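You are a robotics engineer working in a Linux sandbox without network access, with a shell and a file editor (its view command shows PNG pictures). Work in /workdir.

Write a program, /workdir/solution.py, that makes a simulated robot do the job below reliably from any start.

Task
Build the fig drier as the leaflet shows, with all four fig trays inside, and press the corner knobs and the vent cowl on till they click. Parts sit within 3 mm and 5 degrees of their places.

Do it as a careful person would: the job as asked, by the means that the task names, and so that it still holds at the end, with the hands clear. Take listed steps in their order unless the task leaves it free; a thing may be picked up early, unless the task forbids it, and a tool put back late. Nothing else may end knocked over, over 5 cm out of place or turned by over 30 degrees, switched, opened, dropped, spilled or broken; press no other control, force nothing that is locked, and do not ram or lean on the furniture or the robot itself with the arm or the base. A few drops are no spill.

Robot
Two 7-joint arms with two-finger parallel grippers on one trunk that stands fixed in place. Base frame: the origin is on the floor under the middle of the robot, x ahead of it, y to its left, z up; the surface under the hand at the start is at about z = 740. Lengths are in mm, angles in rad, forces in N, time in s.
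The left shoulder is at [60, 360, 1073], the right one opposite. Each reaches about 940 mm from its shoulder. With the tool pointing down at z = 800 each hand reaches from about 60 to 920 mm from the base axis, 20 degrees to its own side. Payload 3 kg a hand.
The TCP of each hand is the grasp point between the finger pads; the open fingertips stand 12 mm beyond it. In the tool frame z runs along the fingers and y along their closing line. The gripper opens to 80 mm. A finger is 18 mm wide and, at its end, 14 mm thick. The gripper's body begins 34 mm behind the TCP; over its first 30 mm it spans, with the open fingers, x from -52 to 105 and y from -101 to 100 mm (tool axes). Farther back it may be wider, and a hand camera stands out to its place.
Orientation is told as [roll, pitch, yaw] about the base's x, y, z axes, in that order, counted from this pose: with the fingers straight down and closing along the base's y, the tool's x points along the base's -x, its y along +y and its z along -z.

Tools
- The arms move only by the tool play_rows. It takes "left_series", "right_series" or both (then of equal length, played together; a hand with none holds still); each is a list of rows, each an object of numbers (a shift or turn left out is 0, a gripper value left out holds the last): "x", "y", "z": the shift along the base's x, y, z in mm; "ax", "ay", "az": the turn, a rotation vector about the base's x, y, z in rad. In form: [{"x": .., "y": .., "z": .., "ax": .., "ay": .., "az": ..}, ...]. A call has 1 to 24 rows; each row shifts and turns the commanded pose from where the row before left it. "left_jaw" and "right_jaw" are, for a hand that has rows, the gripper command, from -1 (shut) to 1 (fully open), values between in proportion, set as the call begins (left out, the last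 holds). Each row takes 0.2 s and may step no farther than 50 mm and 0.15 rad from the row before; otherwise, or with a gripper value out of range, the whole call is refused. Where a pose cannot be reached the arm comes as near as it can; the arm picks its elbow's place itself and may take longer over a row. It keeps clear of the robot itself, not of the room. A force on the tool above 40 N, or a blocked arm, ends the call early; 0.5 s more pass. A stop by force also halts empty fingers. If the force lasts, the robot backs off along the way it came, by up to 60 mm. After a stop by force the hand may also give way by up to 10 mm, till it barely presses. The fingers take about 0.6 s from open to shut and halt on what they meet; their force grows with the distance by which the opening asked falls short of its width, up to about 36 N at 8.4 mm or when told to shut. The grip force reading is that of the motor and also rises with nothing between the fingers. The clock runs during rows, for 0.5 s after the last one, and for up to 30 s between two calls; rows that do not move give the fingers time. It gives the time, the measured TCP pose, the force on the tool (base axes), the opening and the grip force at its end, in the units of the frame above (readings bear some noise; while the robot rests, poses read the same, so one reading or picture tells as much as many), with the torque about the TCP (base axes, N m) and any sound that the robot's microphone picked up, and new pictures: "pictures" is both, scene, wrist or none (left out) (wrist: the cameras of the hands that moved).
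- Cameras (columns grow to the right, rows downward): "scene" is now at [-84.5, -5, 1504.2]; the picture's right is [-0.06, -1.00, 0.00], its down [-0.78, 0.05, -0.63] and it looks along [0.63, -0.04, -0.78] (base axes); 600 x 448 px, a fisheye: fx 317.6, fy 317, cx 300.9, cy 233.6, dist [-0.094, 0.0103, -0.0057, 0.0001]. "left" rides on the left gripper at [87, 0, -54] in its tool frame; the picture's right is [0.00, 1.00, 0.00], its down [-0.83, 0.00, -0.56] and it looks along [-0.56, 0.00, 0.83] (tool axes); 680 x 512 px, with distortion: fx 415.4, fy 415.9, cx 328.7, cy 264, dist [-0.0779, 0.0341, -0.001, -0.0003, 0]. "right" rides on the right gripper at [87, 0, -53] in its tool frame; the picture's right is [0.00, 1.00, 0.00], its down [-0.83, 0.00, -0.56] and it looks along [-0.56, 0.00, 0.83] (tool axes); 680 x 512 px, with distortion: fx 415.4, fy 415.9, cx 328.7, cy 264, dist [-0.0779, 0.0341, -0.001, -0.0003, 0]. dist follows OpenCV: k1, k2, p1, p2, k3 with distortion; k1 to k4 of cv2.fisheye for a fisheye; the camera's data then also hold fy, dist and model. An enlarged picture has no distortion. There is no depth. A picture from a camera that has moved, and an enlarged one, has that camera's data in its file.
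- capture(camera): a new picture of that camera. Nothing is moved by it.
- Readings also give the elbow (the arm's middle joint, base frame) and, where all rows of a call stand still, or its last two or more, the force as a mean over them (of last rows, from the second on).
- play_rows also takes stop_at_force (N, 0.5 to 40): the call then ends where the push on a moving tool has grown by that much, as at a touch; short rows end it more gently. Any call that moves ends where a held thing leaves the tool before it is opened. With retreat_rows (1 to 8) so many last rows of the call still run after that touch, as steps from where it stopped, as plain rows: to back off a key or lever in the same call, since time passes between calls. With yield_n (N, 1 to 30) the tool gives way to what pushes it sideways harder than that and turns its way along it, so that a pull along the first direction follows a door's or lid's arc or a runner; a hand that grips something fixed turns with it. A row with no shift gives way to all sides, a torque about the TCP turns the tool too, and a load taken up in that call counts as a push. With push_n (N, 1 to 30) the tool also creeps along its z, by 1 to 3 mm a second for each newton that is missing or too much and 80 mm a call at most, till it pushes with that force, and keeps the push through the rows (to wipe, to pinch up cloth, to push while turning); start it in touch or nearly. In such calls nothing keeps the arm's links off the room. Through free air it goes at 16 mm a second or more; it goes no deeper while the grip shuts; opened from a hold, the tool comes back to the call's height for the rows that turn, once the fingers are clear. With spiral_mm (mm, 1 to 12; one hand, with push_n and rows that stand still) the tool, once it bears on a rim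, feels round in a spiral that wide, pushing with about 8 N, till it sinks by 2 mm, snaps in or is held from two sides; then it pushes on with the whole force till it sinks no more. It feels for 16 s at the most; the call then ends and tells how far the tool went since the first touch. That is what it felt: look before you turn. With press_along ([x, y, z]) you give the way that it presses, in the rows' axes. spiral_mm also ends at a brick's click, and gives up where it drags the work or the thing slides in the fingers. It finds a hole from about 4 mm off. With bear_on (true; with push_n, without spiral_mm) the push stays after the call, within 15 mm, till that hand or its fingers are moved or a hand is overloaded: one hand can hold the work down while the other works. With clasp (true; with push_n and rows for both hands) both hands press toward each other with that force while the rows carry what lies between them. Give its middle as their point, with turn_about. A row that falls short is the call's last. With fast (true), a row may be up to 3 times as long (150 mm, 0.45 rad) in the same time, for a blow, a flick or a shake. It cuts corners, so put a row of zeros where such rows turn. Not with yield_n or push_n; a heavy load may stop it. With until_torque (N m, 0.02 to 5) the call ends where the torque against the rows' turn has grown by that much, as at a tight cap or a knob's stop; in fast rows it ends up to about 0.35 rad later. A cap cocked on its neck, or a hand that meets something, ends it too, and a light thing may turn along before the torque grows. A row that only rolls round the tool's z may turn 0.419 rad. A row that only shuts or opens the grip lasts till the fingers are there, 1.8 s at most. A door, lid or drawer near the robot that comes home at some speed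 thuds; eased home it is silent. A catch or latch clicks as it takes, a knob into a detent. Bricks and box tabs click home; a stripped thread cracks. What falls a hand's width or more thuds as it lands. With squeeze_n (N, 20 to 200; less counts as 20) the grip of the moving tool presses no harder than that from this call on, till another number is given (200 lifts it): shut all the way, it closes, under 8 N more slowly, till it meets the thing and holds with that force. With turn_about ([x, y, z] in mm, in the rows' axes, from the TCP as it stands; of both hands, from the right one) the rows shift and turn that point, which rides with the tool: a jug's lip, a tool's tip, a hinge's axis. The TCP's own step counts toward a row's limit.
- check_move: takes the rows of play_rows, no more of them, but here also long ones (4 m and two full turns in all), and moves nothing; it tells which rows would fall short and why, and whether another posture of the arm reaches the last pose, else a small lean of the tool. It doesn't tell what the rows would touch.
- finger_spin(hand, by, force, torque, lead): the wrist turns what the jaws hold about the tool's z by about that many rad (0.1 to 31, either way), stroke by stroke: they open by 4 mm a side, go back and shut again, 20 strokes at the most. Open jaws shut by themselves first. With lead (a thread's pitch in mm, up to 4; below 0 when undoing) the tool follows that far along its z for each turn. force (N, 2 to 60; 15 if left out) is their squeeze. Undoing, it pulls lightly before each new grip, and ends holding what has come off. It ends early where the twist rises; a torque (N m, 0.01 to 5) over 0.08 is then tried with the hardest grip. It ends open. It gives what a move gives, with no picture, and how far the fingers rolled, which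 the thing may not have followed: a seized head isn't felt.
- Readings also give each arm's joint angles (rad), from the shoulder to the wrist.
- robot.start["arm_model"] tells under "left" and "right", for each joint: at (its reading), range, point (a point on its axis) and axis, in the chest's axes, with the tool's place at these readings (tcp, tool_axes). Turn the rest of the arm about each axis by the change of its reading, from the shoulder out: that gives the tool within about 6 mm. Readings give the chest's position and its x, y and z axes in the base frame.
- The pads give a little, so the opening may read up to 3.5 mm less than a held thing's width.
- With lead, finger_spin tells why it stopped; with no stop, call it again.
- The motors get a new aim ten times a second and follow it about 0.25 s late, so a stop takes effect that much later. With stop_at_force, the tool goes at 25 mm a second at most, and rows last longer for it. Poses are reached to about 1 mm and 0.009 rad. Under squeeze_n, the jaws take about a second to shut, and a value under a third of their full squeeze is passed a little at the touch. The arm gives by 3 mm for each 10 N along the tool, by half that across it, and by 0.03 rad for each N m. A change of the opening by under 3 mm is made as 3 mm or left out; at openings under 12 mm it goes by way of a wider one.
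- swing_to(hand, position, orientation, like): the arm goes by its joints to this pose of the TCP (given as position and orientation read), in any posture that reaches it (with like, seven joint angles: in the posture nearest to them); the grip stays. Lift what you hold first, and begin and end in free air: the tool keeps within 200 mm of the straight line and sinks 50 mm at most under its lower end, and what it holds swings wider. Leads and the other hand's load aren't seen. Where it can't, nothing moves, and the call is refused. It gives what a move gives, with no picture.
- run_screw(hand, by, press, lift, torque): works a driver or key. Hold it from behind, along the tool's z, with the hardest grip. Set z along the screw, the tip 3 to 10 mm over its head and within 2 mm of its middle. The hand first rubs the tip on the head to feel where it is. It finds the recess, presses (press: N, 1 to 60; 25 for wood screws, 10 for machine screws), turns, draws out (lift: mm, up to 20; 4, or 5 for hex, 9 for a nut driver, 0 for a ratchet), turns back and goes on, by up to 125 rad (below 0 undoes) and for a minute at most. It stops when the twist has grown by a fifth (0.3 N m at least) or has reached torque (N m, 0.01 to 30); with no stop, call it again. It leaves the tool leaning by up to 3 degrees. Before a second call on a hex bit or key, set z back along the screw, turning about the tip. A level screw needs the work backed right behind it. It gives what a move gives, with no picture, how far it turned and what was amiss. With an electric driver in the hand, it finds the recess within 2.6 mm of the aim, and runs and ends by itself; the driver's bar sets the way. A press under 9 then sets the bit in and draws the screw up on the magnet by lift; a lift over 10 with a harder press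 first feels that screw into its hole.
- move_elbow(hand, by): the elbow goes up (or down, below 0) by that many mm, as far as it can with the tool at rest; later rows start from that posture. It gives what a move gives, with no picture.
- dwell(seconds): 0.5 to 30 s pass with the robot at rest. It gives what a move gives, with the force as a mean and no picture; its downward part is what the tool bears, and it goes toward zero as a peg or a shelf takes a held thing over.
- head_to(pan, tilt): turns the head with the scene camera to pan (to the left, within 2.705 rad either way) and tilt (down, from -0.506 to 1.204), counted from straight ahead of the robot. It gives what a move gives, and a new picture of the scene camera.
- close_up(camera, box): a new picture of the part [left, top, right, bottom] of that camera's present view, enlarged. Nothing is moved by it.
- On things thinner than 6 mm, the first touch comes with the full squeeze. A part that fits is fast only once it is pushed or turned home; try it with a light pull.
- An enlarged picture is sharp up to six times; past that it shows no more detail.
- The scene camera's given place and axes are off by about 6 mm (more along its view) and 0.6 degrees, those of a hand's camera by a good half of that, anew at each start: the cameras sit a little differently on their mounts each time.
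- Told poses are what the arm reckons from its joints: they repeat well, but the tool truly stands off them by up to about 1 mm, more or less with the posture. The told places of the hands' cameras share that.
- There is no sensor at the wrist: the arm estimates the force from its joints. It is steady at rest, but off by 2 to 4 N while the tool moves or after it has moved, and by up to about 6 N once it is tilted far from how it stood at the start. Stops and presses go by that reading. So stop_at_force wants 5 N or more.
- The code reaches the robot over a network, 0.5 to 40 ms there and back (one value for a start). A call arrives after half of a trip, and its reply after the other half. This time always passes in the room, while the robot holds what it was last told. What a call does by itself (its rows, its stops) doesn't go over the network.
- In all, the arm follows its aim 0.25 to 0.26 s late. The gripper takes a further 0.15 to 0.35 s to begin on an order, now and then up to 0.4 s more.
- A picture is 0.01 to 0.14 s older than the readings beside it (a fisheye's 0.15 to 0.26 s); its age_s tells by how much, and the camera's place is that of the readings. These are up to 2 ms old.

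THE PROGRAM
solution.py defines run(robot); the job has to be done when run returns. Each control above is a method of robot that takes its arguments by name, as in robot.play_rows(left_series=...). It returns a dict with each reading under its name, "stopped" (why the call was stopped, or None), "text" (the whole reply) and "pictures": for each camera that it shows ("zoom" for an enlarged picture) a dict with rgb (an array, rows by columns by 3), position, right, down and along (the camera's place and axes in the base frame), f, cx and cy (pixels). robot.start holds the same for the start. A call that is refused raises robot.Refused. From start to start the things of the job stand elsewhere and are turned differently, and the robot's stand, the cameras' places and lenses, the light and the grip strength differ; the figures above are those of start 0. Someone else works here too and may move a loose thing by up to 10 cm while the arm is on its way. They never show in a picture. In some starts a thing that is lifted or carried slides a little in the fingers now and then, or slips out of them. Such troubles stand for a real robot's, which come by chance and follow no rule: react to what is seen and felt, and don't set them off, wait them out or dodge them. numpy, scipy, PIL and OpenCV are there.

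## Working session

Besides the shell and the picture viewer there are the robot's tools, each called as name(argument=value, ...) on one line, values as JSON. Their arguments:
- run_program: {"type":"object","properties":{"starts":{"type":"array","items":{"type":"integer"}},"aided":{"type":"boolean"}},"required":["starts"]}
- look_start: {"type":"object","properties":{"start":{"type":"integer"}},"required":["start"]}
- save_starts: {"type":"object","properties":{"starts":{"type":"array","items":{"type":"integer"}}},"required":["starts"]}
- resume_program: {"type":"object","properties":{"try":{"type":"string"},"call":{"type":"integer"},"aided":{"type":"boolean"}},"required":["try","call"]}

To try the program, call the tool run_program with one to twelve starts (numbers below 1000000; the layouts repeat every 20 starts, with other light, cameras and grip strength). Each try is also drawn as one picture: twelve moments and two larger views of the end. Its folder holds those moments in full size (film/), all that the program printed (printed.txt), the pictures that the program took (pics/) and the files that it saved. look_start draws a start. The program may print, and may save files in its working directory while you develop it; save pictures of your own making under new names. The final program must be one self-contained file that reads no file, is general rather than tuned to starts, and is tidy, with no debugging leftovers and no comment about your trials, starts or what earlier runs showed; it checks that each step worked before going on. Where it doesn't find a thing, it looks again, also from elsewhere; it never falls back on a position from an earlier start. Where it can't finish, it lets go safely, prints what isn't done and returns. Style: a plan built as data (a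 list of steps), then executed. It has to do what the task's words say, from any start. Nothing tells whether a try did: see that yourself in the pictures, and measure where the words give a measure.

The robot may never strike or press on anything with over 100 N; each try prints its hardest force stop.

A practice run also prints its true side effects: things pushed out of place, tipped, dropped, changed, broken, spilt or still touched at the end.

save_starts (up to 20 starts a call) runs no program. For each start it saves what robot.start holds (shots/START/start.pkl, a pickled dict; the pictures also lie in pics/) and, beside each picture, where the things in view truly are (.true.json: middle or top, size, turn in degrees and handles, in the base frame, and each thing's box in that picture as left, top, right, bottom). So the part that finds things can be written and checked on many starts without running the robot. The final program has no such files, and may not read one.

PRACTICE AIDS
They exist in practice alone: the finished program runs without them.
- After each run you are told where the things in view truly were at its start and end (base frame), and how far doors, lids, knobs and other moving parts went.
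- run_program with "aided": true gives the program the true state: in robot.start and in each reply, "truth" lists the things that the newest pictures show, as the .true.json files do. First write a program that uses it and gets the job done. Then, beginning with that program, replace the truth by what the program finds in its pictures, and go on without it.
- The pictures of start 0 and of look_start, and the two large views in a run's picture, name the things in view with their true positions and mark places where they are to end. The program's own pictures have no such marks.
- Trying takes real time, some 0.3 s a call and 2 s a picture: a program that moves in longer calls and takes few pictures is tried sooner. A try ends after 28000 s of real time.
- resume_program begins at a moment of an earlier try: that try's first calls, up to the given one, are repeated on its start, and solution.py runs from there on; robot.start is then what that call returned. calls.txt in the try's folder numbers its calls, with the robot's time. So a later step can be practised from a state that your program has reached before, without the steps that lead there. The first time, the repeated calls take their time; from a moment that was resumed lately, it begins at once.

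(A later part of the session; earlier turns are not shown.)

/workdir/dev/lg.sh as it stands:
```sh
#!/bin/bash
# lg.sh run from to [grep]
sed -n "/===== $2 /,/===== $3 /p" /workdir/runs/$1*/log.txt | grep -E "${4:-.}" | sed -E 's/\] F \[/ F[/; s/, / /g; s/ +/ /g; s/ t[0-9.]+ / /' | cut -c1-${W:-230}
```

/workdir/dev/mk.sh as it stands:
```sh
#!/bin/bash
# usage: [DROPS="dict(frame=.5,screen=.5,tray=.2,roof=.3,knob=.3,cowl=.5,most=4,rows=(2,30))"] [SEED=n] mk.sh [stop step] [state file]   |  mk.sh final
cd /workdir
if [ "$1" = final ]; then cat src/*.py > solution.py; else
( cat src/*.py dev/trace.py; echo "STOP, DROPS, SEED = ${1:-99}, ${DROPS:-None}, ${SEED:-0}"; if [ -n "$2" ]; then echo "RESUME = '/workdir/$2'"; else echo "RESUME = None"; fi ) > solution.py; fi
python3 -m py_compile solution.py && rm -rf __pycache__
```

```bash
cd /workdir && cp -r src src_v8 && dev/mk.sh 99 && tail -3 solution.py && cat dev/trace.py
```

```text
        print(traceback.format_exc()[-900:])
STOP, DROPS, SEED = 99, None, 0
RESUME = None


# ======================= development tracer (never part of the final program)
import pickle, os, sys, traceback, time as _time
np.set_printoptions(precision=2, suppress=True, linewidth=200)
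_L = open('log.txt', 'w')
_S = dict(calls=0, pics=0, truth={}, last=None, builder=None)
def log(*a):
    print(_S['calls'], *a, file=_L); _L.flush()
def six(T):
    s = step_of(T); return np.r_[s[:3], np.degrees(s[3:])]
def who(n=2, k=2):
    f = sys._getframe(n); out = []
    while f and len(out) < k:
        if f.f_code.co_name not in ('play', 'move', 'call', '<lambda>', 'wrapped_', '<listcomp>', 'fit', '_fit', '<genexpr>', 'go', 'lift'): out.append(f.f_code.co_name)
        f = f.f_back
    return '<'.join(out)
class Spy:
    def __init__(s, r): s.r = r; s.start = r.start; s.Refused = r.Refused
    def __getattr__(s, name):
        def call(**k):
            r = getattr(s.r, name)(**k); _S['calls'] += 1
            if r.get('truth'): _S['last'] = r['truth']
            if name != 'play_rows' and r.get('heard'): log(name, 'HEARD', r['heard'])
            if name in ('move_elbow', 'swing_to'): log(name, k['hand'][0], f"t{r['clock']}", r[k['hand'] + '_position'], r[k['hand'] + '_elbow'], r[k['hand'] + '_joint angles'], r['stopped'] or '')
            if name == 'check_move' and 'fall short' in r['text']: log('check', list(k)[0][0], r['text'][:400].replace('\n', ' | '))
            if name == 'close_up': _S.setdefault('shots', []).append({k: v for k, v in r['pictures']['zoom'].items() if k != 'rgb'})
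            if name == 'play_rows':
                h = 'left' if 'left_series' in k else 'right'; rows = k[h + '_series']
                d = np.array([sum(q.get(c, 0) for q in rows) for c in 'xyz'])
                extra = [l for l in r['text'].split('\n') if l.split(':')[0] not in r] + ([('HEARD', r['heard'])] if r.get('heard') else [])
                log(who(), h[0], f"t{r['clock']}", len(rows), np.round(d, 1), '->', r[h + '_position'], r[h + '_orientation'], 'F', r[h + '_wrist_force'], 'w', r[h + '_width'], ('STOP ' + ('touch ' + r['stopped'][11:17] if 'as much as was asked' in r['stopped'] else r['stopped'][:200])) if r['stopped'] else '', extra or '')
            return r
        return call
def draw(sights, poses, tag):
    ims = {}
    for (view, shape, blockers), pose in zip(sights, poses):
        im = ims.setdefault(id(view), np.ascontiguousarray(np.asarray(view.picture['rgb'], np.uint8)[..., ::-1])); t = Trace(view, shape, pose, blockers, 0.6)
        for p, a in zip(t.pixels, t.agreement()): cv2.circle(im, tuple(np.round(p * 8).astype(int)), 7, (0, 255, 0) if a > .3 else (255, 0, 255), -1, cv2.LINE_AA, 3)
    for i, im in enumerate(ims.values()): cv2.imwrite(f"o{_S['calls']:04d}_{tag}{i}.jpg", im[::-1, ::-1] if im.shape[1] == 680 else im, [cv2.IMWRITE_JPEG_QUALITY, 85])
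_adjust, _fit0 = adjust, fit
def name_of(shape): return next((k for k, v in globals().items() if v is shape and k.isupper()), 'DRIER')
def near_truth(shape, pose):
    n = {'BASE': 'drier base', 'DRIER': 'drier base', 'ROOF': 'drier roof', 'TRAY': 'fig tray', 'KNOB': 'corner knob', 'COWL': 'vent cowl', 'FRAME': 'side frame', 'SCREEN': 'fly screen'}.get(name_of(shape))
    T = [t for t in _S['last'] or [] if t['name'] == n]
    if not T: return ''
    c = moved(pose, (6.5, 0, 0)) if n == 'side frame' else pose[:3, 3]
    t = min(T, key=lambda t: np.linalg.norm(c - (*t['centre'][:2], t['foot_top_z'][0])))
    return f"true {t['centre'][:2]} z{t['foot_top_z'][0]} yaw{t['yaw']} tilt{t['tilt']}"
def _fit(views, shape, guess, spread, blockers=(), reaches=COARSE, starts=(None,)):
    pose, q = _fit0(views, shape, guess, spread, blockers, reaches, starts)
    w = who(1, 2)
    if _S.get('fits') is not None: _S['fits'].append((pose, q))
    elif 'enter' not in w and 'locate' not in w and 'scan' not in w:
        log('  fit', w, name_of(shape), f'q={q:.2f}', fmt(six(pose)), 'd', fmt(six(inverse(guess) @ pose)), near_truth(shape, pose))
        if len(views) == 1 and 'calibrate' not in w: draw([(views[0], shape, blockers)], [pose], name_of(shape))
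    return pose, q
fmt = lambda v: '[' + ' '.join(f'{x:.1f}' for x in v) + ']'
def report(w, sights, place, u, tr, n=1):
    k = 1 if len(sights) > 1 else 0; P = place(u); U = u.reshape(-1, 6) * [1, 1, 1, 57.3, 57.3, 57.3]
    log('  adj', w, name_of(sights[k][1]), f'n{n} q', ' '.join(f'{agreement_of([t]):.2f}' for t in tr), *map(fmt, U[:2]), 'at', fmt(six(P[k])), *(['rel', fmt(six(inverse(P[0]) @ P[1]))] if k else []), near_truth(sights[k][1], P[k]))
    draw(sights, P, 'm_' + name_of(sights[k][1]))
def adjust_(sights, place, spread, reaches=COARSE, start=None):
    u, tr = _adjust(sights, place, spread, reaches, start)
    w = sys._getframe(1).f_code.co_name
    if w == 'attempt':
        P = place(u); _S.setdefault('attempts', []).append((sights, lambda u, P=P: P, u, tr))
    elif w not in ('fit', '<listcomp>'): report(who(2, 1), sights, place, u, tr)
    return u, tr
fit, adjust = _fit, adjust_
_KINDS = {k.name: k for k in (*LARGE, *SMALL, FRAMES, SCREENS)}
_GRIPS = {id(g): (k.name, i) for k in _KINDS.values() for i, g in enumerate(k.grips)}
import io
class Pk(pickle.Pickler):
    def persistent_id(s, x):
        if isinstance(x, Kind): return ('kind', x.name)
        if isinstance(x, Grip) and id(x) in _GRIPS: return ('grip', *_GRIPS[id(x)])
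        if isinstance(x, Spy): return ('robot',)
        if isinstance(x, View): return ('view', {**x.picture, 'rgb': None})
        if isinstance(x, dict) and 'pictures' in x: return ('reply', {k: v for k, v in x.items() if k != 'pictures'})
        if isinstance(x, type) and x.__name__ in ('Part', 'Arm', 'Builder', 'Grip'): return ('cls', x.__name__)
class Un(pickle.Unpickler):
    def persistent_load(s, p):
        if p[0] == 'kind': return _KINDS[p[1]]
        if p[0] == 'grip': return _KINDS[p[1]].grips[p[2]]
        if p[0] == 'robot': return s.robot
        if p[0] == 'view': return View({**p[1], 'rgb': np.zeros((512, 680, 3), np.uint8)})
        return p[1] if p[0] == 'reply' else globals()[p[1]]
def frozen(x):
    f = io.BytesIO(); Pk(f).dump(x); return f.getvalue()
def thawed(data, robot=None):
    u = Un(io.BytesIO(data)); u.robot = robot; return u.load()
def dump(b, number, name=None): open(name or f'state{number:02d}.pkl', 'wb').write(frozen((b, number, _S['calls'])))
_measure = Scout.measure
def measure(self, arm, part):
    st = dict(state=frozen((self, arm, part)), calls=_S['calls']); _S['shots'] = st['shots'] = []
    _S['attempts'] = A = []; out = None; w = who(2, 1)
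    try:
        out = _measure(self, arm, part); return out
    finally:
        if A:
            key = (lambda a: -agreement_of(a[3][1::2])) if out is None else (lambda a: np.abs(inverse(a[1](0)[0]) @ a[1](0)[1] - out).sum())
            report(w, *min(A, key=key), n=len(A))
        st['truth'] = _S['last']; pickle.dump(st, open('measures.pkl', 'ab')); _S['shots'] = []
Scout.measure = measure
def pack(views): return [dict(pic={**v.picture, 'rgb': cv2.imencode('.png', np.asarray(v.picture['rgb'], np.uint8))[1]}, err=inverse(v.told) @ v.pose, hands=[(s.boxes, p) for s, p in v.hands]) for v in views]
def unpack(L): return [View({**d['pic'], 'rgb': cv2.imdecode(d['pic']['rgb'], 1)}, d['err'], [(Shape(meshes=s), p) for s, p in d['hands']]) for d in L]
_around, _inspect, _recover = Scout.views_around, Scout.inspect, Scout.recover
def views_around(self, point, radius):
    c = _S['calls']; views = _S['views'] = _around(self, point, radius); f = sys._getframe(1)
    pickle.dump(dict(state=frozen((self, f.f_locals['part'])), views=pack(views), point=point, guess=f.f_locals.get('guess'), truth=_S['last']), open(f"{'hunt' if radius > 250 else 'insp'}{_S['calls']:04d}.pkl", 'wb'))
    log('  views', f.f_code.co_name, len(views), 'from call', c, fmt(point)); return views
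def inspect(self, part, guesses):
    _S['fits'] = F = []; t = _time.time(); ok = _inspect(self, part, guesses); _S['fits'] = None
    F.sort(key=lambda r: -r[1]); k = part.kind
    log('!!! inspect', k.name, ok, 'q', fmt([100 * r[1] for r in F[:4]]), 'mid', fmt(moved(F[0][0], k.middle)), 'tilt %.0f' % np.degrees(tilt_of(part.pose if ok else F[0][0])), near_truth(k.shape, at(*moved(F[0][0], k.middle))), f'{_time.time() - t:.0f}s')
    draw([(v, k.shape, self.blockers(part, F[0][0])) for v in _S['views']], [F[0][0]] * 9, 'insp')
    return ok
def recover(self, part):
    dump(self, _S['step'], f"lost{_S['calls']:04d}.pkl"); _recover(self, part); dump(self, _S['step'], f"found{_S['calls']:04d}.pkl")
Scout.views_around, Scout.inspect, Scout.recover = views_around, inspect, recover
_close, _play = Handler.close_on, Arm.play
def close_on(self, arm, part, grip):
    log('  grip', arm.name, part.kind.name, _GRIPS.get(id(grip), (0, 'rough'))[1], 'pinch' * grip.pinch, 'tilt %.2f' % tilt_of(part.pose @ grip.pose))
    first = not part.stray; _close(self, arm, part, grip)
    if DROPS and first and _S['rng'].random() < DROPS.get(part.kind.name.split()[1], 0) and _S.setdefault('drops', 0) < DROPS['most']:
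        _S['drop'] = int(_S['rng'].integers(*DROPS['rows']))
def play(self, rows, **options):
    n = _S.get('drop')
    if n is None or not self.load: _S['drop'] = n if self.mate.load else None; return _play(self, rows, **options)
    if n >= len(rows) or options: _S['drop'] = max(0, n - len(rows)); return _play(self, rows, **options)
    _S['drop'] = None; _S['drops'] += 1
    if n: _play(self, rows[:n])
    log('!!! harness opens the jaws', self.load.kind.name, fmt(self.held()[:3, 3]))
    self.read(self.robot.play_rows(**{self.name + '_series': rows[n:n + 2], self.name + '_jaw': (self.grip.width + 12) / 40 - 1}))
    self.read(self.robot.dwell(seconds=1.0)); self.load.lost = True
    raise Setback(f"the {self.let_go().kind.name} was dropped by the harness")
Handler.close_on, Arm.play = close_on, play
def restore(robot, path):
    b, number, _S['calls'] = thawed(open(path, 'rb').read(), robot); return b, number
_locate = Scout.locate
def locate(self, arm, holder):
    old = holder.pose; _S['fits'] = F = []
    try: _locate(self, arm, holder)
    finally: _S['fits'] = None; log('  locate', holder.kind.name, fmt([100 * r[1] for r in F]), fmt(six(holder.pose)), 'd', fmt(six(inverse(old) @ holder.pose)))
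Scout.locate = locate
_print = print
def print(*a, **k):
    _print(*a, **k)
    if 'file' not in k: log('!!!', *a)
def run(robot):
    robot = Spy(robot); t0 = _time.time()
    _S['rng'] = np.random.default_rng(int(np.asarray(robot.start['pictures']['left']['rgb']).sum() if 'left' in robot.start.get('pictures', {}) else 0) + SEED)
    builder, first = restore(robot, RESUME) if RESUME else (Builder(robot), 0)
    try:
        for number, step in list(enumerate(PLAN))[first:]:
            _S['step'] = number; dump(builder, number); log('=====', number, step[0], f'{_time.time() - t0:.0f}s')
            if number >= STOP: break
            ok = carry_out(builder, *step)
            if number in (0, 3):
                for p in builder.parts: log('   part', p.kind.name, six(p.pose)[[0, 1, 2, 5]], near_truth(p.kind.shape, p.pose))
                log('   mounts', six(builder.left.mount_error), six(builder.right.mount_error), six(builder.head_error))
            if not ok:
                print('FAILED at', number, step[0]); break
        else: print('built')
    except Exception:
        print(traceback.format_exc()[-900:])
```

run_program(starts=[52,53,54,55,56,57,58,59,60,61,62,63], aided=true)

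```text
start 52: the program ran to its end; ended at 847 s after 577 calls; force stops 0; side effects: none; picture: runs/044_start52/film.png
truly, at the start (base frame, mm): drier base middle [792.0, -1.0, 749.0], turned -91.0 degrees; side frame middle [835.0, -186.0, 835.0], turned 90.0 degrees; side frame middle [835.0, -334.0, 835.0], turned -90.0 degrees; fly screen middle [835.0, -230.0, 815.0], turned 0.0 degrees; fly screen middle [835.0, -280.0, 815.0], turned 0.0 degrees; fig tray middle [671.0, 240.0, 749.0], turned -93.0 degrees; fig tray middle [646.0, 429.0, 749.0], turned 153.0 degrees; fig tray middle [594.0, -31.0, 749.0], turned -84.0 degrees; fig tray middle [825.0, 415.0, 749.0], turned 99.0 degrees; drier roof middle [625.0, -243.0, 752.0], turned -94.0 degrees; corner knob middle [855.0, -142.0, 750.0], turned -80.0 degrees; corner knob middle [601.0, -389.0, 750.0], turned 172.0 degrees; corner knob middle [764.0, -563.0, 750.0], turned 121.0 degrees; corner knob middle [742.0, -394.0, 750.0], turned 171.0 degrees; vent cowl middle [772.0, -484.0, 758.0], turned 130.0 degrees
truly, at the end (base frame, mm): drier base middle [627.0, 28.0, 749.0], turned -93.0 degrees; side frame middle [631.0, 106.0, 831.0], turned 87.0 degrees; side frame middle [623.0, -49.0, 831.0], turned -93.0 degrees; fly screen middle [560.0, 32.0, 828.0], turned 87.0 degrees; fig tray middle [627.0, 29.0, 783.0], turned -93.0 degrees; fig tray middle [628.0, 29.0, 815.0], turned 87.0 degrees; fig tray middle [627.0, 27.0, 879.0], turned -93.0 degrees; fig tray middle [628.0, 28.0, 847.0], turned 87.0 degrees; drier roof middle [627.0, 28.0, 912.0], turned -93.0 degrees; corner knob middle [690.0, -59.0, 918.0], turned 90.0 degrees; corner knob middle [563.0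, 116.0, 918.0], turned -147.0 degrees; corner knob middle [555.0, -52.0, 918.0], turned 168.0 degrees; corner knob middle [699.0, 109.0, 918.0], turned 180.0 degrees; vent cowl middle [627.0, 28.0, 932.0], turned 173.0 degrees
built

start 53: the program ran to its end; ended at 795 s after 561 calls; force stops 0; side effects: none; picture: runs/044_start53/film.png
truly, at the start (base frame, mm): drier base middle [767.0, 49.0, 749.0], turned -86.0 degrees; side frame middle [835.0, -136.0, 835.0], turned 90.0 degrees; side frame middle [835.0, -284.0, 835.0], turned -90.0 degrees; fly screen middle [835.0, -180.0, 815.0], turned 0.0 degrees; fly screen middle [835.0, -230.0, 815.0], turned 0.0 degrees; fig tray middle [605.0, 268.0, 749.0], turned -80.0 degrees; fig tray middle [589.0, 481.0, 749.0], turned 91.0 degrees; fig tray middle [790.0, 266.0, 749.0], turned -83.0 degrees; fig tray middle [778.0, 494.0, 749.0], turned -59.0 degrees; drier roof middle [636.0, -235.0, 752.0], turned -91.0 degrees; corner knob middle [773.0, -377.0, 750.0], turned 41.0 degrees; corner knob middle [627.0, -5.0, 750.0], turned -96.0 degrees; corner knob middle [713.0, -489.0, 750.0], turned 144.0 degrees; corner knob middle [615.0, -486.0, 750.0], turned 115.0 degrees; vent cowl middle [652.0, -390.0, 758.0], turned -135.0 degrees
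truly, at the end (base frame, mm): drier base middle [642.0, 11.0, 749.0], turned -87.0 degrees; side frame middle [639.0, 88.0, 831.0], turned 93.0 degrees; side frame middle [647.0, -66.0, 831.0], turned -87.0 degrees; fly screen middle [576.0, 8.0, 828.0], turned 93.0 degrees; fly screen middle [710.0, 15.0, 828.0], turned 93.0 degrees; fig tray middle [643.0, 11.0, 783.0], turned -87.0 degrees; fig tray middle [643.0, 12.0, 879.0], turned -87.0 degrees; fig tray middle [643.0, 11.0, 815.0], turned -87.0 degrees; fig tray middle [644.0, 12.0, 847.0], turned -87.0 degrees; drier roof middle [643.0, 11.0, 912.0], turned -87.0 degrees; corner knob middle [707.0, 98.0, 918.0], turned 64.0 degrees; corner knob middle [571.0, 91.0, 918.0], turned -76.0 degrees; corner knob middle [579.0, -76.0, 918.0], turned 153.0 degrees; vent cowl middle [643.0, 11.0, 932.0], turned -103.0 degrees
built

start 54: the program ran to its end; ended at 844 s after 588 calls; force stops 0; side effects: none; picture: runs/044_start54/film.png
truly, at the start (base frame, mm): drier base middle [777.0, 44.0, 749.0], turned 179.0 degrees; side frame middle [835.0, -136.0, 835.0], turned 90.0 degrees; side frame middle [835.0, -284.0, 835.0], turned -90.0 degrees; fly screen middle [835.0, -180.0, 815.0], turned 0.0 degrees; fly screen middle [835.0, -230.0, 815.0], turned 0.0 degrees; fig tray middle [590.0, 239.0, 749.0], turned 86.0 degrees; fig tray middle [623.0, 463.0, 749.0], turned 151.0 degrees; fig tray middle [819.0, 270.0, 749.0], turned -108.0 degrees; fig tray middle [828.0, 492.0, 749.0], turned -7.0 degrees; drier roof middle [642.0, -221.0, 752.0], turned -92.0 degrees; corner knob middle [763.0, -375.0, 750.0], turned 179.0 degrees; corner knob middle [643.0, -398.0, 750.0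], turned -42.0 degrees; corner knob middle [713.0, -402.0, 750.0], turned 68.0 degrees; corner knob middle [559.0, -449.0, 750.0], turned 137.0 degrees; vent cowl middle [844.0, -387.0, 758.0], turned 98.0 degrees
truly, at the end (base frame, mm): drier base middle [630.0, 19.0, 749.0], turned -179.0 degrees; side frame middle [553.0, 17.0, 831.0], turned -180.0 degrees; side frame middle [707.0, 19.0, 831.0], turned 1.0 degrees; fly screen middle [630.0, 86.0, 828.0], turned 1.0 degrees; fly screen middle [631.0, -48.0, 828.0], turned 1.0 degrees; fig tray middle [632.0, 19.0, 783.0], turned -179.0 degrees; fig tray middle [632.0, 19.0, 847.0], turned -179.0 degrees; fig tray middle [631.0, 19.0, 815.0], turned -179.0 degrees; fig tray middle [631.0, 19.0, 879.0], turned -179.0 degrees; drier roof middle [630.0, 18.0, 912.0], turned 1.0 degrees; corner knob middle [713.0, 87.0, 918.0], turned -158.0 degrees; corner knob middle [547.0, -51.0, 918.0], turned 1.0 degrees; corner knob middle [714.0, -49.0, 918.0], turned 95.0 degrees; corner knob middle [546.0, 85.0, 918.0], turned -169.0 degrees; vent cowl middle [630.0, 18.0, 932.0], turned 136.0 degrees
slide fig tray 1 in: the fig tray slipped out of the fingers
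press corner knob 1 on till it clicks: the fingers missed the corner knob
built

start 55: the program ran to its end; ended at 795 s after 564 calls; force stops 0; side effects: none; picture: runs/044_start55/film.png
truly, at the start (base frame, mm): drier base middle [771.0, 49.0, 749.0], turned -89.0 degrees; side frame middle [835.0, -136.0, 835.0], turned 90.0 degrees; side frame middle [835.0, -284.0, 835.0], turned -90.0 degrees; fly screen middle [835.0, -180.0, 815.0], turned 0.0 degrees; fly screen middle [835.0, -230.0, 815.0], turned 0.0 degrees; fig tray middle [627.0, 307.0, 749.0], turned -60.0 degrees; fig tray middle [626.0, 550.0, 749.0], turned -49.0 degrees; fig tray middle [861.0, 266.0, 749.0], turned -89.0 degrees; fig tray middle [856.0, 447.0, 749.0], turned -71.0 degrees; drier roof middle [621.0, -200.0, 752.0], turned -94.0 degrees; corner knob middle [636.0, -7.0, 750.0], turned -165.0 degrees; corner knob middle [709.0, -492.0, 750.0], turned 155.0 degrees; corner knob middle [590.0, -466.0, 750.0], turned -45.0 degrees; corner knob middle [636.0, -358.0, 750.0], turned -101.0 degrees; vent cowl middle [657.0, -426.0, 758.0], turned 33.0 degrees
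truly, at the end (base frame, mm): drier base middle [626.0, 29.0, 749.0], turned -89.0 degrees; side frame middle [625.0, 106.0, 831.0], turned 90.0 degrees; side frame middle [627.0, -49.0, 831.0], turned -89.0 degrees; fly screen middle [559.0, 29.0, 828.0], turned 90.0 degrees; fig tray middle [627.0, 30.0, 783.0], turned -90.0 degrees; fig tray middle [626.0, 28.0, 879.0], turned -90.0 degrees; fig tray middle [626.0, 28.0, 815.0], turned -90.0 degrees; fig tray middle [626.0, 29.0, 847.0], turned -89.0 degrees; drier roof middle [627.0, 28.0, 912.0], turned -90.0 degrees; corner knob middle [557.0, 112.0, 918.0], turned -165.0 degrees; corner knob middle [559.0, -56.0, 918.0], turned -160.0 degrees; corner knob middle [693.0, 113.0, 918.0], turned -58.0 degrees; vent cowl middle [627.0, 28.0, 932.0], turned 64.0 degrees
press corner knob 3 on till it clicks: the corner knob is not where it was
built

start 56: the program ran to its end; ended at 807 s after 599 calls; force stops 0; side effects: none; picture: runs/044_start56/film.png
truly, at the start (base frame, mm): drier base middle [698.0, 100.0, 749.0], turned -175.0 degrees; side frame middle [835.0, -86.0, 835.0], turned 90.0 degrees; side frame middle [835.0, -234.0, 835.0], turned -90.0 degrees; fly screen middle [835.0, -130.0, 815.0], turned 0.0 degrees; fly screen middle [835.0, -180.0, 815.0], turned 0.0 degrees; fig tray middle [616.0, 337.0, 749.0], turned 165.0 degrees; fig tray middle [609.0, 509.0, 749.0], turned -100.0 degrees; fig tray middle [806.0, 343.0, 749.0], turned -110.0 degrees; fig tray middle [782.0, 579.0, 749.0], turned 177.0 degrees; drier roof middle [640.0, -144.0, 752.0], turned -79.0 degrees; corner knob middle [903.0, -319.0, 750.0], turned 86.0 degrees; corner knob middle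 [662.0, -367.0, 750.0], turned -12.0 degrees; corner knob middle [534.0, 6.0, 750.0], turned 135.0 degrees; corner knob middle [585.0, -303.0, 750.0], turned -148.0 degrees; vent cowl middle [761.0, -342.0, 758.0], turned 51.0 degrees
truly, at the end (base frame, mm): drier base middle [624.0, 80.0, 749.0], turned -175.0 degrees; side frame middle [547.0, 73.0, 831.0], turned -175.0 degrees; side frame middle [701.0, 87.0, 831.0], turned 5.0 degrees; fly screen middle [618.0, 147.0, 828.0], turned 5.0 degrees; fly screen middle [630.0, 14.0, 828.0], turned 5.0 degrees; fig tray middle [623.0, 79.0, 783.0], turned -176.0 degrees; fig tray middle [624.0, 80.0, 847.0], turned -175.0 degrees; fig tray middle [624.0, 80.0, 815.0], turned -175.0 degrees; fig tray middle [623.0, 81.0, 879.0], turned -175.0 degrees; drier roof middle [624.0, 79.0, 912.0], turned 5.0 degrees; corner knob middle [547.0, 5.0, 918.0], turned 110.0 degrees; corner knob middle [535.0, 141.0, 918.0], turned 35.0 degrees; corner knob middle [713.0, 20.0, 918.0], turned 138.0 degrees; corner knob middle [702.0, 155.0, 918.0], turned -117.0 degrees; vent cowl middle [624.0, 79.0, 932.0], turned 77.0 degrees
slide fig tray 2 in: the fig tray is not where it was
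built

start 57: the program ran to its end; ended at 890 s after 602 calls; force stops 0; side effects: none; picture: runs/044_start57/film.png
truly, at the start (base frame, mm): drier base middle [814.0, 107.0, 749.0], turned -91.0 degrees; side frame middle [835.0, -86.0, 835.0], turned 90.0 degrees; side frame middle [835.0, -234.0, 835.0], turned -90.0 degrees; fly screen middle [835.0, -130.0, 815.0], turned 0.0 degrees; fly screen middle [835.0, -180.0, 815.0], turned 0.0 degrees; fig tray middle [632.0, 161.0, 749.0], turned -1.0 degrees; fig tray middle [643.0, 590.0, 749.0], turned -71.0 degrees; fig tray middle [793.0, 316.0, 749.0], turned -76.0 degrees; fig tray middle [860.0, 502.0, 749.0], turned -70.0 degrees; drier roof middle [621.0, -128.0, 752.0], turned -83.0 degrees; corner knob middle [685.0, -480.0, 750.0], turned -1.0 degrees; corner knob middle [617.0, 56.0, 750.0], turned -88.0 degrees; corner knob middle [606.0, -345.0, 750.0], turned -26.0 degrees; corner knob middle [750.0, -368.0, 750.0], turned 55.0 degrees; vent cowl middle [662.0, -312.0, 758.0], turned 177.0 degrees
truly, at the end (base frame, mm): drier base middle [602.0, 109.0, 749.0], turned -92.0 degrees; side frame middle [606.0, 186.0, 831.0], turned 88.0 degrees; side frame middle [600.0, 32.0, 831.0], turned -92.0 degrees; fly screen middle [535.0, 111.0, 828.0], turned 88.0 degrees; fly screen middle [670.0, 107.0, 828.0], turned 88.0 degrees; fig tray middle [603.0, 110.0, 847.0], turned 88.0 degrees; fig tray middle [603.0, 109.0, 879.0], turned 88.0 degrees; fig tray middle [603.0, 110.0, 783.0], turned -92.0 degrees; fig tray middle [603.0, 110.0, 815.0], turned -92.0 degrees; drier roof middle [604.0, 109.0, 912.0], turned -92.0 degrees; corner knob middle [538.0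, 195.0, 918.0], turned -46.0 degrees; corner knob middle [674.0, 190.0, 918.0], turned 14.0 degrees; corner knob middle [532.0, 27.0, 918.0], turned 94.0 degrees; vent cowl middle [604.0, 109.0, 932.0], turned -146.0 degrees
clear a place to build at: the corner knob is not where it was
built

start 58: the program ran to its end; ended at 786 s after 573 calls; force stops 0; side effects: none; picture: runs/044_start58/film.png
truly, at the start (base frame, mm): drier base middle [793.0, 50.0, 749.0], turned 180.0 degrees; side frame middle [835.0, -136.0, 835.0], turned 90.0 degrees; side frame middle [835.0, -284.0, 835.0], turned -90.0 degrees; fly screen middle [835.0, -180.0, 815.0], turned 0.0 degrees; fly screen middle [835.0, -230.0, 815.0], turned 0.0 degrees; fig tray middle [600.0, 162.0, 749.0], turned -93.0 degrees; fig tray middle [637.0, 476.0, 749.0], turned 56.0 degrees; fig tray middle [835.0, 301.0, 749.0], turned -107.0 degrees; fig tray middle [824.0, 532.0, 749.0], turned -78.0 degrees; drier roof middle [640.0, -178.0, 752.0], turned -94.0 degrees; corner knob middle [565.0, -454.0, 750.0], turned 121.0 degrees; corner knob middle [631.0, -364.0, 750.0], turned -103.0 degrees; corner knob middle [884.0, -407.0, 750.0], turned -34.0 degrees; corner knob middle [626.0, -312.0, 750.0], turned 180.0 degrees; vent cowl middle [669.0, -435.0, 758.0], turned 109.0 degrees
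truly, at the end (base frame, mm): drier base middle [671.0, 40.0, 749.0], turned -179.0 degrees; side frame middle [593.0, 39.0, 831.0], turned -180.0 degrees; side frame middle [748.0, 41.0, 831.0], turned 1.0 degrees; fly screen middle [670.0, 107.0, 828.0], turned 1.0 degrees; fly screen middle [671.0, -27.0, 828.0], turned 1.0 degrees; fig tray middle [672.0, 40.0, 783.0], turned 1.0 degrees; fig tray middle [671.0, 40.0, 847.0], turned 1.0 degrees; fig tray middle [672.0, 40.0, 815.0], turned -179.0 degrees; fig tray middle [671.0, 40.0, 879.0], turned -179.0 degrees; drier roof middle [671.0, 40.0, 912.0], turned 1.0 degrees; corner knob middle [587.0, 107.0, 918.0], turned 170.0 degrees; corner knob middle [755.0, -27.0, 918.0], turned -75.0 degrees; corner knob middle [588.0, -29.0, 918.0], turned 4.0 degrees; corner knob middle [753.0, 109.0, 918.0], turned -126.0 degrees; vent cowl middle [671.0, 40.0, 932.0], turned 139.0 degrees
built

start 59: the program ran to its end; ended at 784 s after 595 calls; force stops 0; side effects: none; picture: runs/044_start59/film.png
truly, at the start (base frame, mm): drier base middle [669.0, -55.0, 749.0], turned -90.0 degrees; side frame middle [835.0, -236.0, 835.0], turned 90.0 degrees; side frame middle [835.0, -384.0, 835.0], turned -90.0 degrees; fly screen middle [835.0, -280.0, 815.0], turned 0.0 degrees; fly screen middle [835.0, -330.0, 815.0], turned 0.0 degrees; fig tray middle [645.0, 181.0, 749.0], turned -96.0 degrees; fig tray middle [625.0, 429.0, 749.0], turned 104.0 degrees; fig tray middle [841.0, 173.0, 749.0], turned -94.0 degrees; fig tray middle [868.0, 393.0, 749.0], turned -4.0 degrees; drier roof middle [634.0, -285.0, 752.0], turned -90.0 degrees; corner knob middle [597.0, -424.0, 750.0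], turned 50.0 degrees; corner knob middle [522.0, -330.0, 750.0], turned -130.0 degrees; corner knob middle [718.0, -451.0, 750.0], turned -47.0 degrees; corner knob middle [657.0, -603.0, 750.0], turned 142.0 degrees; vent cowl middle [749.0, -552.0, 758.0], turned 58.0 degrees
truly, at the end (base frame, mm): drier base middle [701.0, -53.0, 749.0], turned -102.0 degrees; side frame middle [717.0, 23.0, 831.0], turned 78.0 degrees; side frame middle [685.0, -129.0, 831.0], turned -102.0 degrees; fly screen middle [766.0, -67.0, 828.0], turned 78.0 degrees; fly screen middle [635.0, -39.0, 828.0], turned 78.0 degrees; fig tray middle [701.0, -52.0, 783.0], turned -102.0 degrees; fig tray middle [701.0, -53.0, 847.0], turned 77.0 degrees; fig tray middle [702.0, -53.0, 815.0], turned -101.0 degrees; fig tray middle [701.0, -53.0, 879.0], turned -102.0 degrees; drier roof middle [701.0, -53.0, 912.0], turned -102.0 degrees; corner knob middle [784.0, 15.0, 918.0], turned 87.0 degrees; corner knob middle [651.0, 43.0, 918.0], turned -99.0 degrees; corner knob middle [617.0, -121.0, 918.0], turned -15.0 degrees; vent cowl middle [701.0, -53.0, 932.0], turned 96.0 degrees
press corner knob 2 on till it clicks: the corner knob is not where it was
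built

start 60: the program ran to its end; ended at 778 s after 582 calls; force stops 0; side effects: none; picture: runs/044_start60/film.png
truly, at the start (base frame, mm): drier base middle [759.0, -65.0, 749.0], turned 7.0 degrees; side frame middle [835.0, -236.0, 835.0], turned 90.0 degrees; side frame middle [835.0, -384.0, 835.0], turned -90.0 degrees; fly screen middle [835.0, -280.0, 815.0], turned 0.0 degrees; fly screen middle [835.0, -330.0, 815.0], turned 0.0 degrees; fig tray middle [616.0, 154.0, 749.0], turned -85.0 degrees; fig tray middle [615.0, 377.0, 749.0], turned 173.0 degrees; fig tray middle [798.0, 152.0, 749.0], turned 106.0 degrees; fig tray middle [828.0, 343.0, 749.0], turned -160.0 degrees; drier roof middle [623.0, -284.0, 752.0], turned -89.0 degrees; corner knob middle [552.0, -106.0, 750.0], turned -34.0 degrees; corner knob middle [921.0, -467.0, 750.0], turned 43.0 degrees; corner knob middle [580.0, -500.0, 750.0], turned 2.0 degrees; corner knob middle [827.0, -459.0, 750.0], turned 3.0 degrees; vent cowl middle [624.0, -561.0, 758.0], turned 54.0 degrees
truly, at the end (base frame, mm): drier base middle [675.0, -67.0, 749.0], turned 6.0 degrees; side frame middle [598.0, -75.0, 831.0], turned -174.0 degrees; side frame middle [752.0, -59.0, 831.0], turned 6.0 degrees; fly screen middle [682.0, -133.0, 828.0], turned 6.0 degrees; fly screen middle [668.0, 0.0, 828.0], turned 6.0 degrees; fig tray middle [674.0, -67.0, 847.0], turned 6.0 degrees; fig tray middle [674.0, -66.0, 815.0], turned -174.0 degrees; fig tray middle [675.0, -67.0, 879.0], turned 6.0 degrees; fig tray middle [675.0, -66.0, 783.0], turned -174.0 degrees; drier roof middle [675.0, -67.0, 912.0], turned 6.0 degrees; corner knob middle [751.0, 10.0,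 918.0], turned -33.0 degrees; corner knob middle [599.0, -143.0, 918.0], turned 55.0 degrees; corner knob middle [584.0, -8.0, 918.0], turned 81.0 degrees; vent cowl middle [675.0, -67.0, 932.0], turned 99.0 degrees
slide fig tray 1 in: the fig tray is not where it was
built

start 61: the program ran to its end; ended at 827 s after 519 calls; force stops 0; side effects: none; picture: runs/044_start61/film.png
truly, at the start (base frame, mm): drier base middle [789.0, -79.0, 749.0], turned 0.0 degrees; side frame middle [835.0, -236.0, 835.0], turned 90.0 degrees; side frame middle [835.0, -384.0, 835.0], turned -90.0 degrees; fly screen middle [835.0, -280.0, 815.0], turned 0.0 degrees; fly screen middle [835.0, -330.0, 815.0], turned 0.0 degrees; fig tray middle [590.0, 69.0, 749.0], turned 94.0 degrees; fig tray middle [630.0, 380.0, 749.0], turned -122.0 degrees; fig tray middle [811.0, 141.0, 749.0], turned 10.0 degrees; fig tray middle [862.0, 328.0, 749.0], turned -92.0 degrees; drier roof middle [630.0, -297.0, 752.0], turned -94.0 degrees; corner knob middle [567.0, -616.0, 750.0], turned 24.0 degrees; corner knob middle [564.0, -451.0, 750.0], turned 67.0 degrees; corner knob middle [747.0, -469.0, 750.0], turned 98.0 degrees; corner knob middle [698.0, -445.0, 750.0], turned 11.0 degrees; vent cowl middle [661.0, -514.0, 758.0], turned 132.0 degrees
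truly, at the end (base frame, mm): drier base middle [687.0, -78.0, 749.0], turned 0.0 degrees; side frame middle [610.0, -79.0, 831.0], turned -180.0 degrees; side frame middle [765.0, -77.0, 831.0], turned 0.0 degrees; fly screen middle [688.0, -144.0, 828.0], turned 1.0 degrees; fly screen middle [835.0, -330.0, 815.0], turned 0.0 degrees; fig tray middle [687.0, -78.0, 783.0], turned 0.0 degrees; fig tray middle [686.0, -78.0, 847.0], turned -180.0 degrees; fig tray middle [687.0, -77.0, 815.0], turned 0.0 degrees; fig tray middle [922.0, 304.0, 749.0], turned -89.0 degrees; drier roof middle [630.0, -297.0, 752.0], turned -94.0 degrees; vent cowl middle [661.0, -514.0, 758.0], turned 132.0 degrees; leaflet middle [1094.0, 223.0, 873.0], turned -93.0 degrees
slide fig tray 4 in: the fig tray is not where it was
slide fig tray 4 in: the fingers met something beside the fig tray
slide fig tray 4 in: the fingers met something beside the fig tray
slide fig tray 4 in: the fingers met something beside the fig tray
slide fig tray 4 in: the fingers met something beside the fig tray
slide fig tray 4 in: the fingers met something beside the fig tray
slide fig tray 4 in: the fingers met something beside the fig tray
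slide fig tray 4 in: the fingers met something beside the fig tray
slide fig tray 4 in: the fingers met something beside the fig tray
slide fig tray 4 in: the fingers met something beside the fig tray
FAILED at 13 slide fig tray 4 in

start 62: the program ran to its end; ended at 717 s after 534 calls; force stops 0; side effects: none; picture: runs/044_start62/film.png
truly, at the start (base frame, mm): drier base middle [748.0, -75.0, 749.0], turned 2.0 degrees; side frame middle [835.0, -236.0, 835.0], turned 90.0 degrees; side frame middle [835.0, -384.0, 835.0], turned -90.0 degrees; fly screen middle [835.0, -280.0, 815.0], turned 0.0 degrees; fly screen middle [835.0, -330.0, 815.0], turned 0.0 degrees; fig tray middle [606.0, 149.0, 749.0], turned 96.0 degrees; fig tray middle [649.0, 458.0, 749.0], turned 0.0 degrees; fig tray middle [834.0, 125.0, 749.0], turned -86.0 degrees; fig tray middle [824.0, 348.0, 749.0], turned 23.0 degrees; drier roof middle [641.0, -288.0, 752.0], turned -89.0 degrees; corner knob middle [564.0, -513.0, 750.0], turned -105.0 degrees; corner knob middle [523.0, -193.0, 750.0], turned -57.0 degrees; corner knob middle [799.0, -498.0, 750.0], turned 96.0 degrees; corner knob middle [556.0, -430.0, 750.0], turned 45.0 degrees; vent cowl middle [800.0, -574.0, 758.0], turned -63.0 degrees
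truly, at the end (base frame, mm): drier base middle [697.0, -75.0, 749.0], turned 2.0 degrees; side frame middle [620.0, -79.0, 831.0], turned -178.0 degrees; side frame middle [774.0, -72.0, 831.0], turned 2.0 degrees; fly screen middle [699.0, -142.0, 828.0], turned 2.0 degrees; fly screen middle [694.0, -8.0, 828.0], turned 2.0 degrees; fig tray middle [696.0, -75.0, 783.0], turned -178.0 degrees; fig tray middle [696.0, -75.0, 847.0], turned 2.0 degrees; fig tray middle [697.0, -75.0, 879.0], turned -178.0 degrees; fig tray middle [695.0, -76.0, 815.0], turned 2.0 degrees; drier roof middle [697.0, -76.0, 912.0], turned 2.0 degrees; corner knob middle [611.0, -11.0, 918.0], turned -42.0 degrees; corner knob middle [778.0, -4.0, 918.0], turned -51.0 degrees; corner knob middle [615.0, -147.0, 918.0], turned -152.0 degrees; vent cowl middle [697.0, -76.0, 932.0], turned -28.0 degrees
press corner knob 3 on till it clicks: the corner knob is not where it was
built

start 63: the program ran to its end; ended at 1045 s after 683 calls; force stops 0; side effects: none; picture: runs/044_start63/film.png
truly, at the start (base frame, mm): drier base middle [716.0, -26.0, 749.0], turned 179.0 degrees; side frame middle [835.0, -186.0, 835.0], turned 90.0 degrees; side frame middle [835.0, -334.0, 835.0], turned -90.0 degrees; fly screen middle [835.0, -230.0, 815.0], turned 0.0 degrees; fly screen middle [835.0, -280.0, 815.0], turned 0.0 degrees; fig tray middle [636.0, 225.0, 749.0], turned -14.0 degrees; fig tray middle [634.0, 460.0, 749.0], turned -5.0 degrees; fig tray middle [827.0, 243.0, 749.0], turned 134.0 degrees; fig tray middle [823.0, 440.0, 749.0], turned 22.0 degrees; drier roof middle [634.0, -235.0, 752.0], turned -90.0 degrees; corner knob middle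 [552.0, -378.0, 750.0], turned -145.0 degrees; corner knob middle [741.0, -146.0, 750.0], turned 92.0 degrees; corner knob middle [524.0, -274.0, 750.0], turned 78.0 degrees; corner knob middle [728.0, -485.0, 750.0], turned -159.0 degrees; vent cowl middle [647.0, -441.0, 758.0], turned -91.0 degrees
truly, at the end (base frame, mm): drier base middle [626.0, 12.0, 749.0], turned 179.0 degrees; side frame middle [549.0, 14.0, 831.0], turned 178.0 degrees; side frame middle [704.0, 11.0, 831.0], turned -1.0 degrees; fly screen middle [628.0, 80.0, 828.0], turned -1.0 degrees; fig tray middle [628.0, 13.0, 783.0], turned -2.0 degrees; fig tray middle [626.0, 12.0, 847.0], turned -1.0 degrees; fig tray middle [628.0, 13.0, 815.0], turned -1.0 degrees; fig tray middle [628.0, 13.0, 879.0], turned -1.0 degrees; drier roof middle [627.0, 13.0, 912.0], turned -1.0 degrees; corner knob middle [545.0, 82.0, 918.0], turned 137.0 degrees; corner knob middle [712.0, 79.0, 918.0], turned 92.0 degrees; corner knob middle [542.0, -54.0, 918.0], turned -116.0 degrees; vent cowl middle [627.0, 13.0, 932.0], turned -61.0 degrees
built
```

```bash
cd /workdir && dev/lg.sh 044_start61 13 14 | cut -c1-230 | head -70
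```

```text
292 ===== 13 slide fig tray 4 in 449s
293 cross<travel l 13 [163.8 232.1 54.6] -> [850.4 273.2 972.5] [0.002 0.004 1.538 F[0.7 -1.0 -0.1] w 80.0 
294 fit candidates<visit TRAY q=0.70 [862.5 328.8 740.3 0.0 -0.1 87.4] d [0.1 -1.4 0.3 -0.0 -0.1 0.0] true [862.0 328.0] z740.0 yaw-92.0 tilt0
295 set_jaws<pick l 2 [0. 0. 0.] -> [850.3 273.3 972.7] [0.002 0.0 1.536 F[0.9 -0.8 -1.1] w 28.2 
296 cross<travel l 7 [-44.8 58.1 -0.7] -> [806.0 331.6 971.1] [0.0 0.002 1.527 F[1.1 -1.1 0.2] w 28.2 
297 cross<travel l 5 [ -0.5 -0.2 -178.8] -> [805.5 331.8 792.5] [0.002 0.0 1.527 F[2.6 -0.3 0.5] w 28.2 
297 grip left fig tray 0 tilt 0.00
298 fit sight<close_on TRAY q=0.22 [861.4 328.8 740.3 0.0 0.0 87.4] d [-0.0 1.0 -0.1 0.0 0.0 -0.1] true [912.0 305.0] z740.0 yaw-90.0 tilt0
299 close_on<close_on l 4 [ 0.1 -0. 45. ] -> [805.3 331.5 837.4] [0.002 0.0 1.527 F[1.0 0.5 0.4] w 28.2 
299 !!! slide fig tray 4 in: the fig tray is not where it was
300 set_jaws<pick l 2 [0. 0. 0.] -> [805.3 331.5 837.3] [0.002 0.0 1.527 F[1.1 0.5 0.2] w 80.0 
301 cross<travel l 9 [ 45.2 -61.6 134.7] -> [850.1 270.0 972.4] [0.002 0.0 1.527 F[0.5 0.9 -0.1] w 80.0 
302 fit candidates<visit TRAY q=0.75 [912.2 305.6 740.3 -0.1 0.0 90.0] d [-0.6 0.3 0.3 -0.0 0.0 0.0] true [912.0 305.0] z740.0 yaw-90.0 tilt0
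303 cross<travel l 12 [ 2.1 35.6 -0.4] -> [852.7 305.2 972.4] [-0.005 0.0 -0.007 F[1.2 -1.4 -2.0] w 80.0 
304 fit candidates<visit TRAY q=0.75 [912.0 305.7 740.2 0.1 0.1 90.1] d [0.3 0.9 0.2 0.1 -0.0 -0.2] true [912.0 305.0] z740.0 yaw-90.0 tilt0
305 set_jaws<pick l 2 [0. 0. 0.] -> [852.7 305.2 972.2] [-0.005 0.002 -0.004 F[0.9 -1.0 -1.3] w 20.5 
306 cross<travel l 7 [31.9 67. 1.9] -> [884.8 372.0 974.8] [-0.003 -0.3 0.002 F[3.2 -1.2 -0.1] w 20.5 
307 cross<travel l 5 [ -0.2 0.2 -182.4] -> [884.8 373.0 791.8] [-0.003 -0.3 0.002 F[1.4 -0.2 -0.7] w 20.5 
307 grip left fig tray 27 tilt 0.30
308 fit sight<close_on TRAY q=0.73 [912.3 305.9 740.4 0.1 0.1 89.9] d [0.2 -0.3 0.2 0.1 0.0 -0.2] true [912.0 305.0] z740.0 yaw-90.0 tilt0
309 settle<close_on l 1 [ 3. -0.5 -7.8] -> [887.7 371.6 785.6] [0.007 -0.3 -0.002 F[1.0 -1.0 -0.2] w 20.5 
310 settle<close_on l 1 [ 0. 1. -1.] -> [887.6 373.0 782.8] [-0.004 -0.298 0.002 F[0.8 -1.5 -0.6] w 20.5 
311 settle<close_on l 1 [0. 0. 1.] -> [887.6 372.7 784.0] [-0.004 -0.3 0.002 F[1.2 -1.7 -2.4] w 20.5 
312 feel<close_on l 7 [ 7.6 -0. -24.9] -> [892.8 373.1 769.3] [-0.004 -0.298 0.002 F[1.0 -1.1 0.8] w 20.5 STOP touch row 6 
313 close_on<close_on l 4 [-13.2 0.2 43. ] -> [878.6 372.8 812.0] [-0.004 -0.3 0.002 F[1.7 -0.6 -1.0] w 20.5 
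313 !!! slide fig tray 4 in: the fingers met something beside the fig tray
314 set_jaws<views_around l 2 [0. 0. 0.] -> [878.7 372.9 812.2] [-0.004 -0.3 0.002 F[1.7 -0.6 -0.9] w 80.0 
315 cross<travel l 14 [ -39.7 -170.9 249.2] -> [839.5 201.8 1061.4] [0.002 -0.197 0.946 F[1.3 -2.1 0.5] w 80.0 
317 cross<travel l 10 [-54.4 103.2 0. ] -> [785.4 305.4 1061.1] [0.0 -0.204 0.002 F[1.4 -0.3 -1.2] w 80.0 
319 cross<travel l 10 [ 52.2 103.5 0.3] -> [837.8 407.8 1061.6] [-0.002 -0.196 -0.95 F[-0.1 -0.9 0.6] w 80.0 
320 views recover 3 from call 313 [912.3 305.9 790.0]
321 cross<travel l 17 [ 2.5 -206.9 -43.4] -> [840.8 202.9 1017.8] [0.003 -0.201 0.948 F[1.5 -0.6 -1.4] w 80.0 
323 cross<travel l 10 [-54.4 101.1 0.4] -> [786.9 302.6 1017.7] [0.0 -0.204 0.0 F[2.3 -0.2 0.9] w 80.0 
325 cross<travel l 10 [ 51.9 105.2 0.5] -> [839.2 408.0 1018.6] [-0.005 -0.192 -0.945 F[0.8 -0.9 0.2] w 80.0 
326 views inspect 3 from call 320 [913.6 304.9 746.8]
326 !!! inspect fig tray True q [58.5 58.4 58.2 40.7] mid [912.3 305.4 748.9] tilt 0 true [912.0 305.0] z740.0 yaw-90.0 tilt0 10s
327 cross<withdraw l 16 [-509.2 212. 31.4] -> [330.7 619.0 1050.5] [0.002 -0.001 -0.003 F[1.6 -1.4 -0.2] w 80.0 
328 cross<withdraw r 12 [-195.7 -292.8 -163.2] -> [329.5 -619.9 1050.4] [0.004 0.003 -0.005 F[-1.0 1.5 -1.5] w 30.0 
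329 set_jaws<pick l 2 [0. 0. 0.] -> [330.7 620.0 1050.4] [0.005 -0.002 -0.004 F[1.1 -1.8 -0.7] w 20.0 
330 cross<withdraw r 12 [197.6 292.3 163.5] -> [527.9 -327.8 1214.3] [-0.009 -0.447 1.004 F[-0.7 -0.4 -1.9] w 30.0 
331 cross<travel l 19 [ 554.5 -248.1 -76.3] -> [884.3 372.5 975.0] [-0.002 -0.295 0.002 F[0.7 0.5 -2.0] w 20.0 
332 cross<travel l 5 [ 0.9 -0.6 -182.7] -> [885.9 371.1 792.0] [-0.002 -0.295 0.002 F[1.4 -2.0 -0.3] w 20.0 
332 grip left fig tray 27 tilt 0.30
333 fit sight<close_on TRAY q=0.78 [911.9 305.5 741.3 0.1 0.1 90.0] d [0.2 0.4 1.3 -0.1 -0.0 -0.1] true [912.0 305.0] z740.0 yaw-90.0 tilt0
334 settle<close_on l 1 [ 1.4 0.9 -7. ] -> [887.2 372.0 785.3] [-0.002 -0.295 0.002 F[1.2 -1.7 0.5] w 20.0 
335 feel<close_on l 7 [ 7.6 -0. -24.9] -> [893.6 372.2 769.0] [-0.004 -0.295 0.002 F[1.6 0.0 2.4] w 20.0 STOP touch row 7 
336 close_on<close_on l 4 [-13.1 0.2 43.1] -> [879.2 372.5 811.6] [0.0 -0.298 -0.004 F[2.0 -1.7 -0.6] w 20.0 
336 !!! slide fig tray 4 in: the fingers met something beside the fig tray
337 set_jaws<views_around l 2 [0. 0. 0.] -> [879.2 372.6 811.6] [0.0 -0.298 -0.004 F[2.0 -1.6 -1.1] w 79.5 
338 cross<travel l 14 [ -40.6 -171. 249.8] -> [839.0 201.4 1060.9] [0.002 -0.2 0.951 F[1.3 -1.5 -0.2] w 79.5 
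340 cross<travel l 10 [-54.3 103.2 0.5] -> [784.6 304.2 1061.7] [-0.003 -0.199 -0.002 F[0.4 -0.6 -1.7] w 79.5 
342 cross<travel l 10 [ 52.6 104.3 -0.3] -> [836.2 408.4 1062.2] [-0.003 -0.201 -0.953 F[0.6 -1.4 0.1] w 79.5 
343 views recover 3 from call 336 [911.9 305.5 790.0]
344 cross<travel l 17 [ 5.6 -205.8 -43.3] -> [842.8 202.8 1018.5] [0.005 -0.201 0.955 F[0.0 1.5 -0.9] w 79.5 
346 cross<travel l 10 [-54.9 102.9 0.4] -> [788.0 304.6 1019.0] [0.0 -0.195 -0.002 F[1.9 -1.8 -0.6] w 79.5 
348 cross<travel l 10 [ 52.4 104.9 -0.1] -> [840.6 410.8 1018.4] [-0.005 -0.206 -0.948 F[0.6 -1.0 0.0] w 79.5 
349 views inspect 3 from call 343 [915.1 306.6 747.5]
349 !!! inspect fig tray True q [57.0 57.0 56.9 35.9] mid [915.1 305.0 748.7] tilt 0 true [914.0 304.0] z740.0 yaw-89.0 tilt0 9s
350 cross<withdraw l 16 [-510.6 209.2 31.6] -> [330.4 618.6 1049.8] [0.005 0.0 -0.003 F[1.1 0.1 -0.6] w 79.5 
351 cross<withdraw r 12 [-197.9 -292.2 -164.3] -> [329.9 -620.5 1050.1] [0.007 -0.004 -0.005 F[-1.3 2.5 -0.1] w 30.0 
352 set_jaws<pick l 2 [0. 0. 0.] -> [330.3 618.8 1050.1] [0.005 0.003 0.004 F[0.7 -1.6 -0.7] w 19.5 
353 cross<withdraw r 12 [197.2 292.9 163.8] -> [526.6 -327.4 1214.2] [-0.005 -0.444 1.003 F[-2.1 -0.5 -1.0] w 30.0 
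354 cross<travel l 24 [ 487.3 -218.9 -71.4] -> [818.1 400.8 978.3] [0.159 0.407 -2.744 F[0.1 -0.5 -2.4] w 19.5 
355 cross<travel l 3 [ 63.6 -28.6 -2.6] -> [881.1 371.6 976.0] [-0.007 0.492 3.141 F[2.7 -0.4 -0.7] w 19.5 
356 cross<travel l 5 [ 0.1 -0.3 -185.4] -> [881.9 371.2 790.4] [0.003 0.499 -3.135 F[1.3 -1.0 -2.1] w 19.5 
356 grip left fig tray 38 tilt 0.50
357 fit sight<close_on TRAY q=0.65 [913.2 304.9 739.9 0.2 0.2 90.4] d [-0.1 1.9 0.1 0.0 -0.0 0.1] true [914.0 304.0] z740.0 yaw-89.0 tilt0
358 settle<close_on l 1 [ 1.6 -0. -7.5] -> [883.1 371.2 784.1] [0.003 0.501 -3.135 F[0.7 -0.7 -0.6] w 19.5 
359 settle<close_on l 1 [ 0. 0. -1.] -> [882.9 371.3 782.4] [0.003 0.499 -3.135 F[1.4 -1.1 -1.2] w 19.5 
360 feel<close_on l 7 [ 12.4 0.1 -22.9] -> [891.9 371.8 769.6] [0.005 0.501 -3.135 F[0.4 -0.4 3.0] w 19.5 STOP touch row 7 
```

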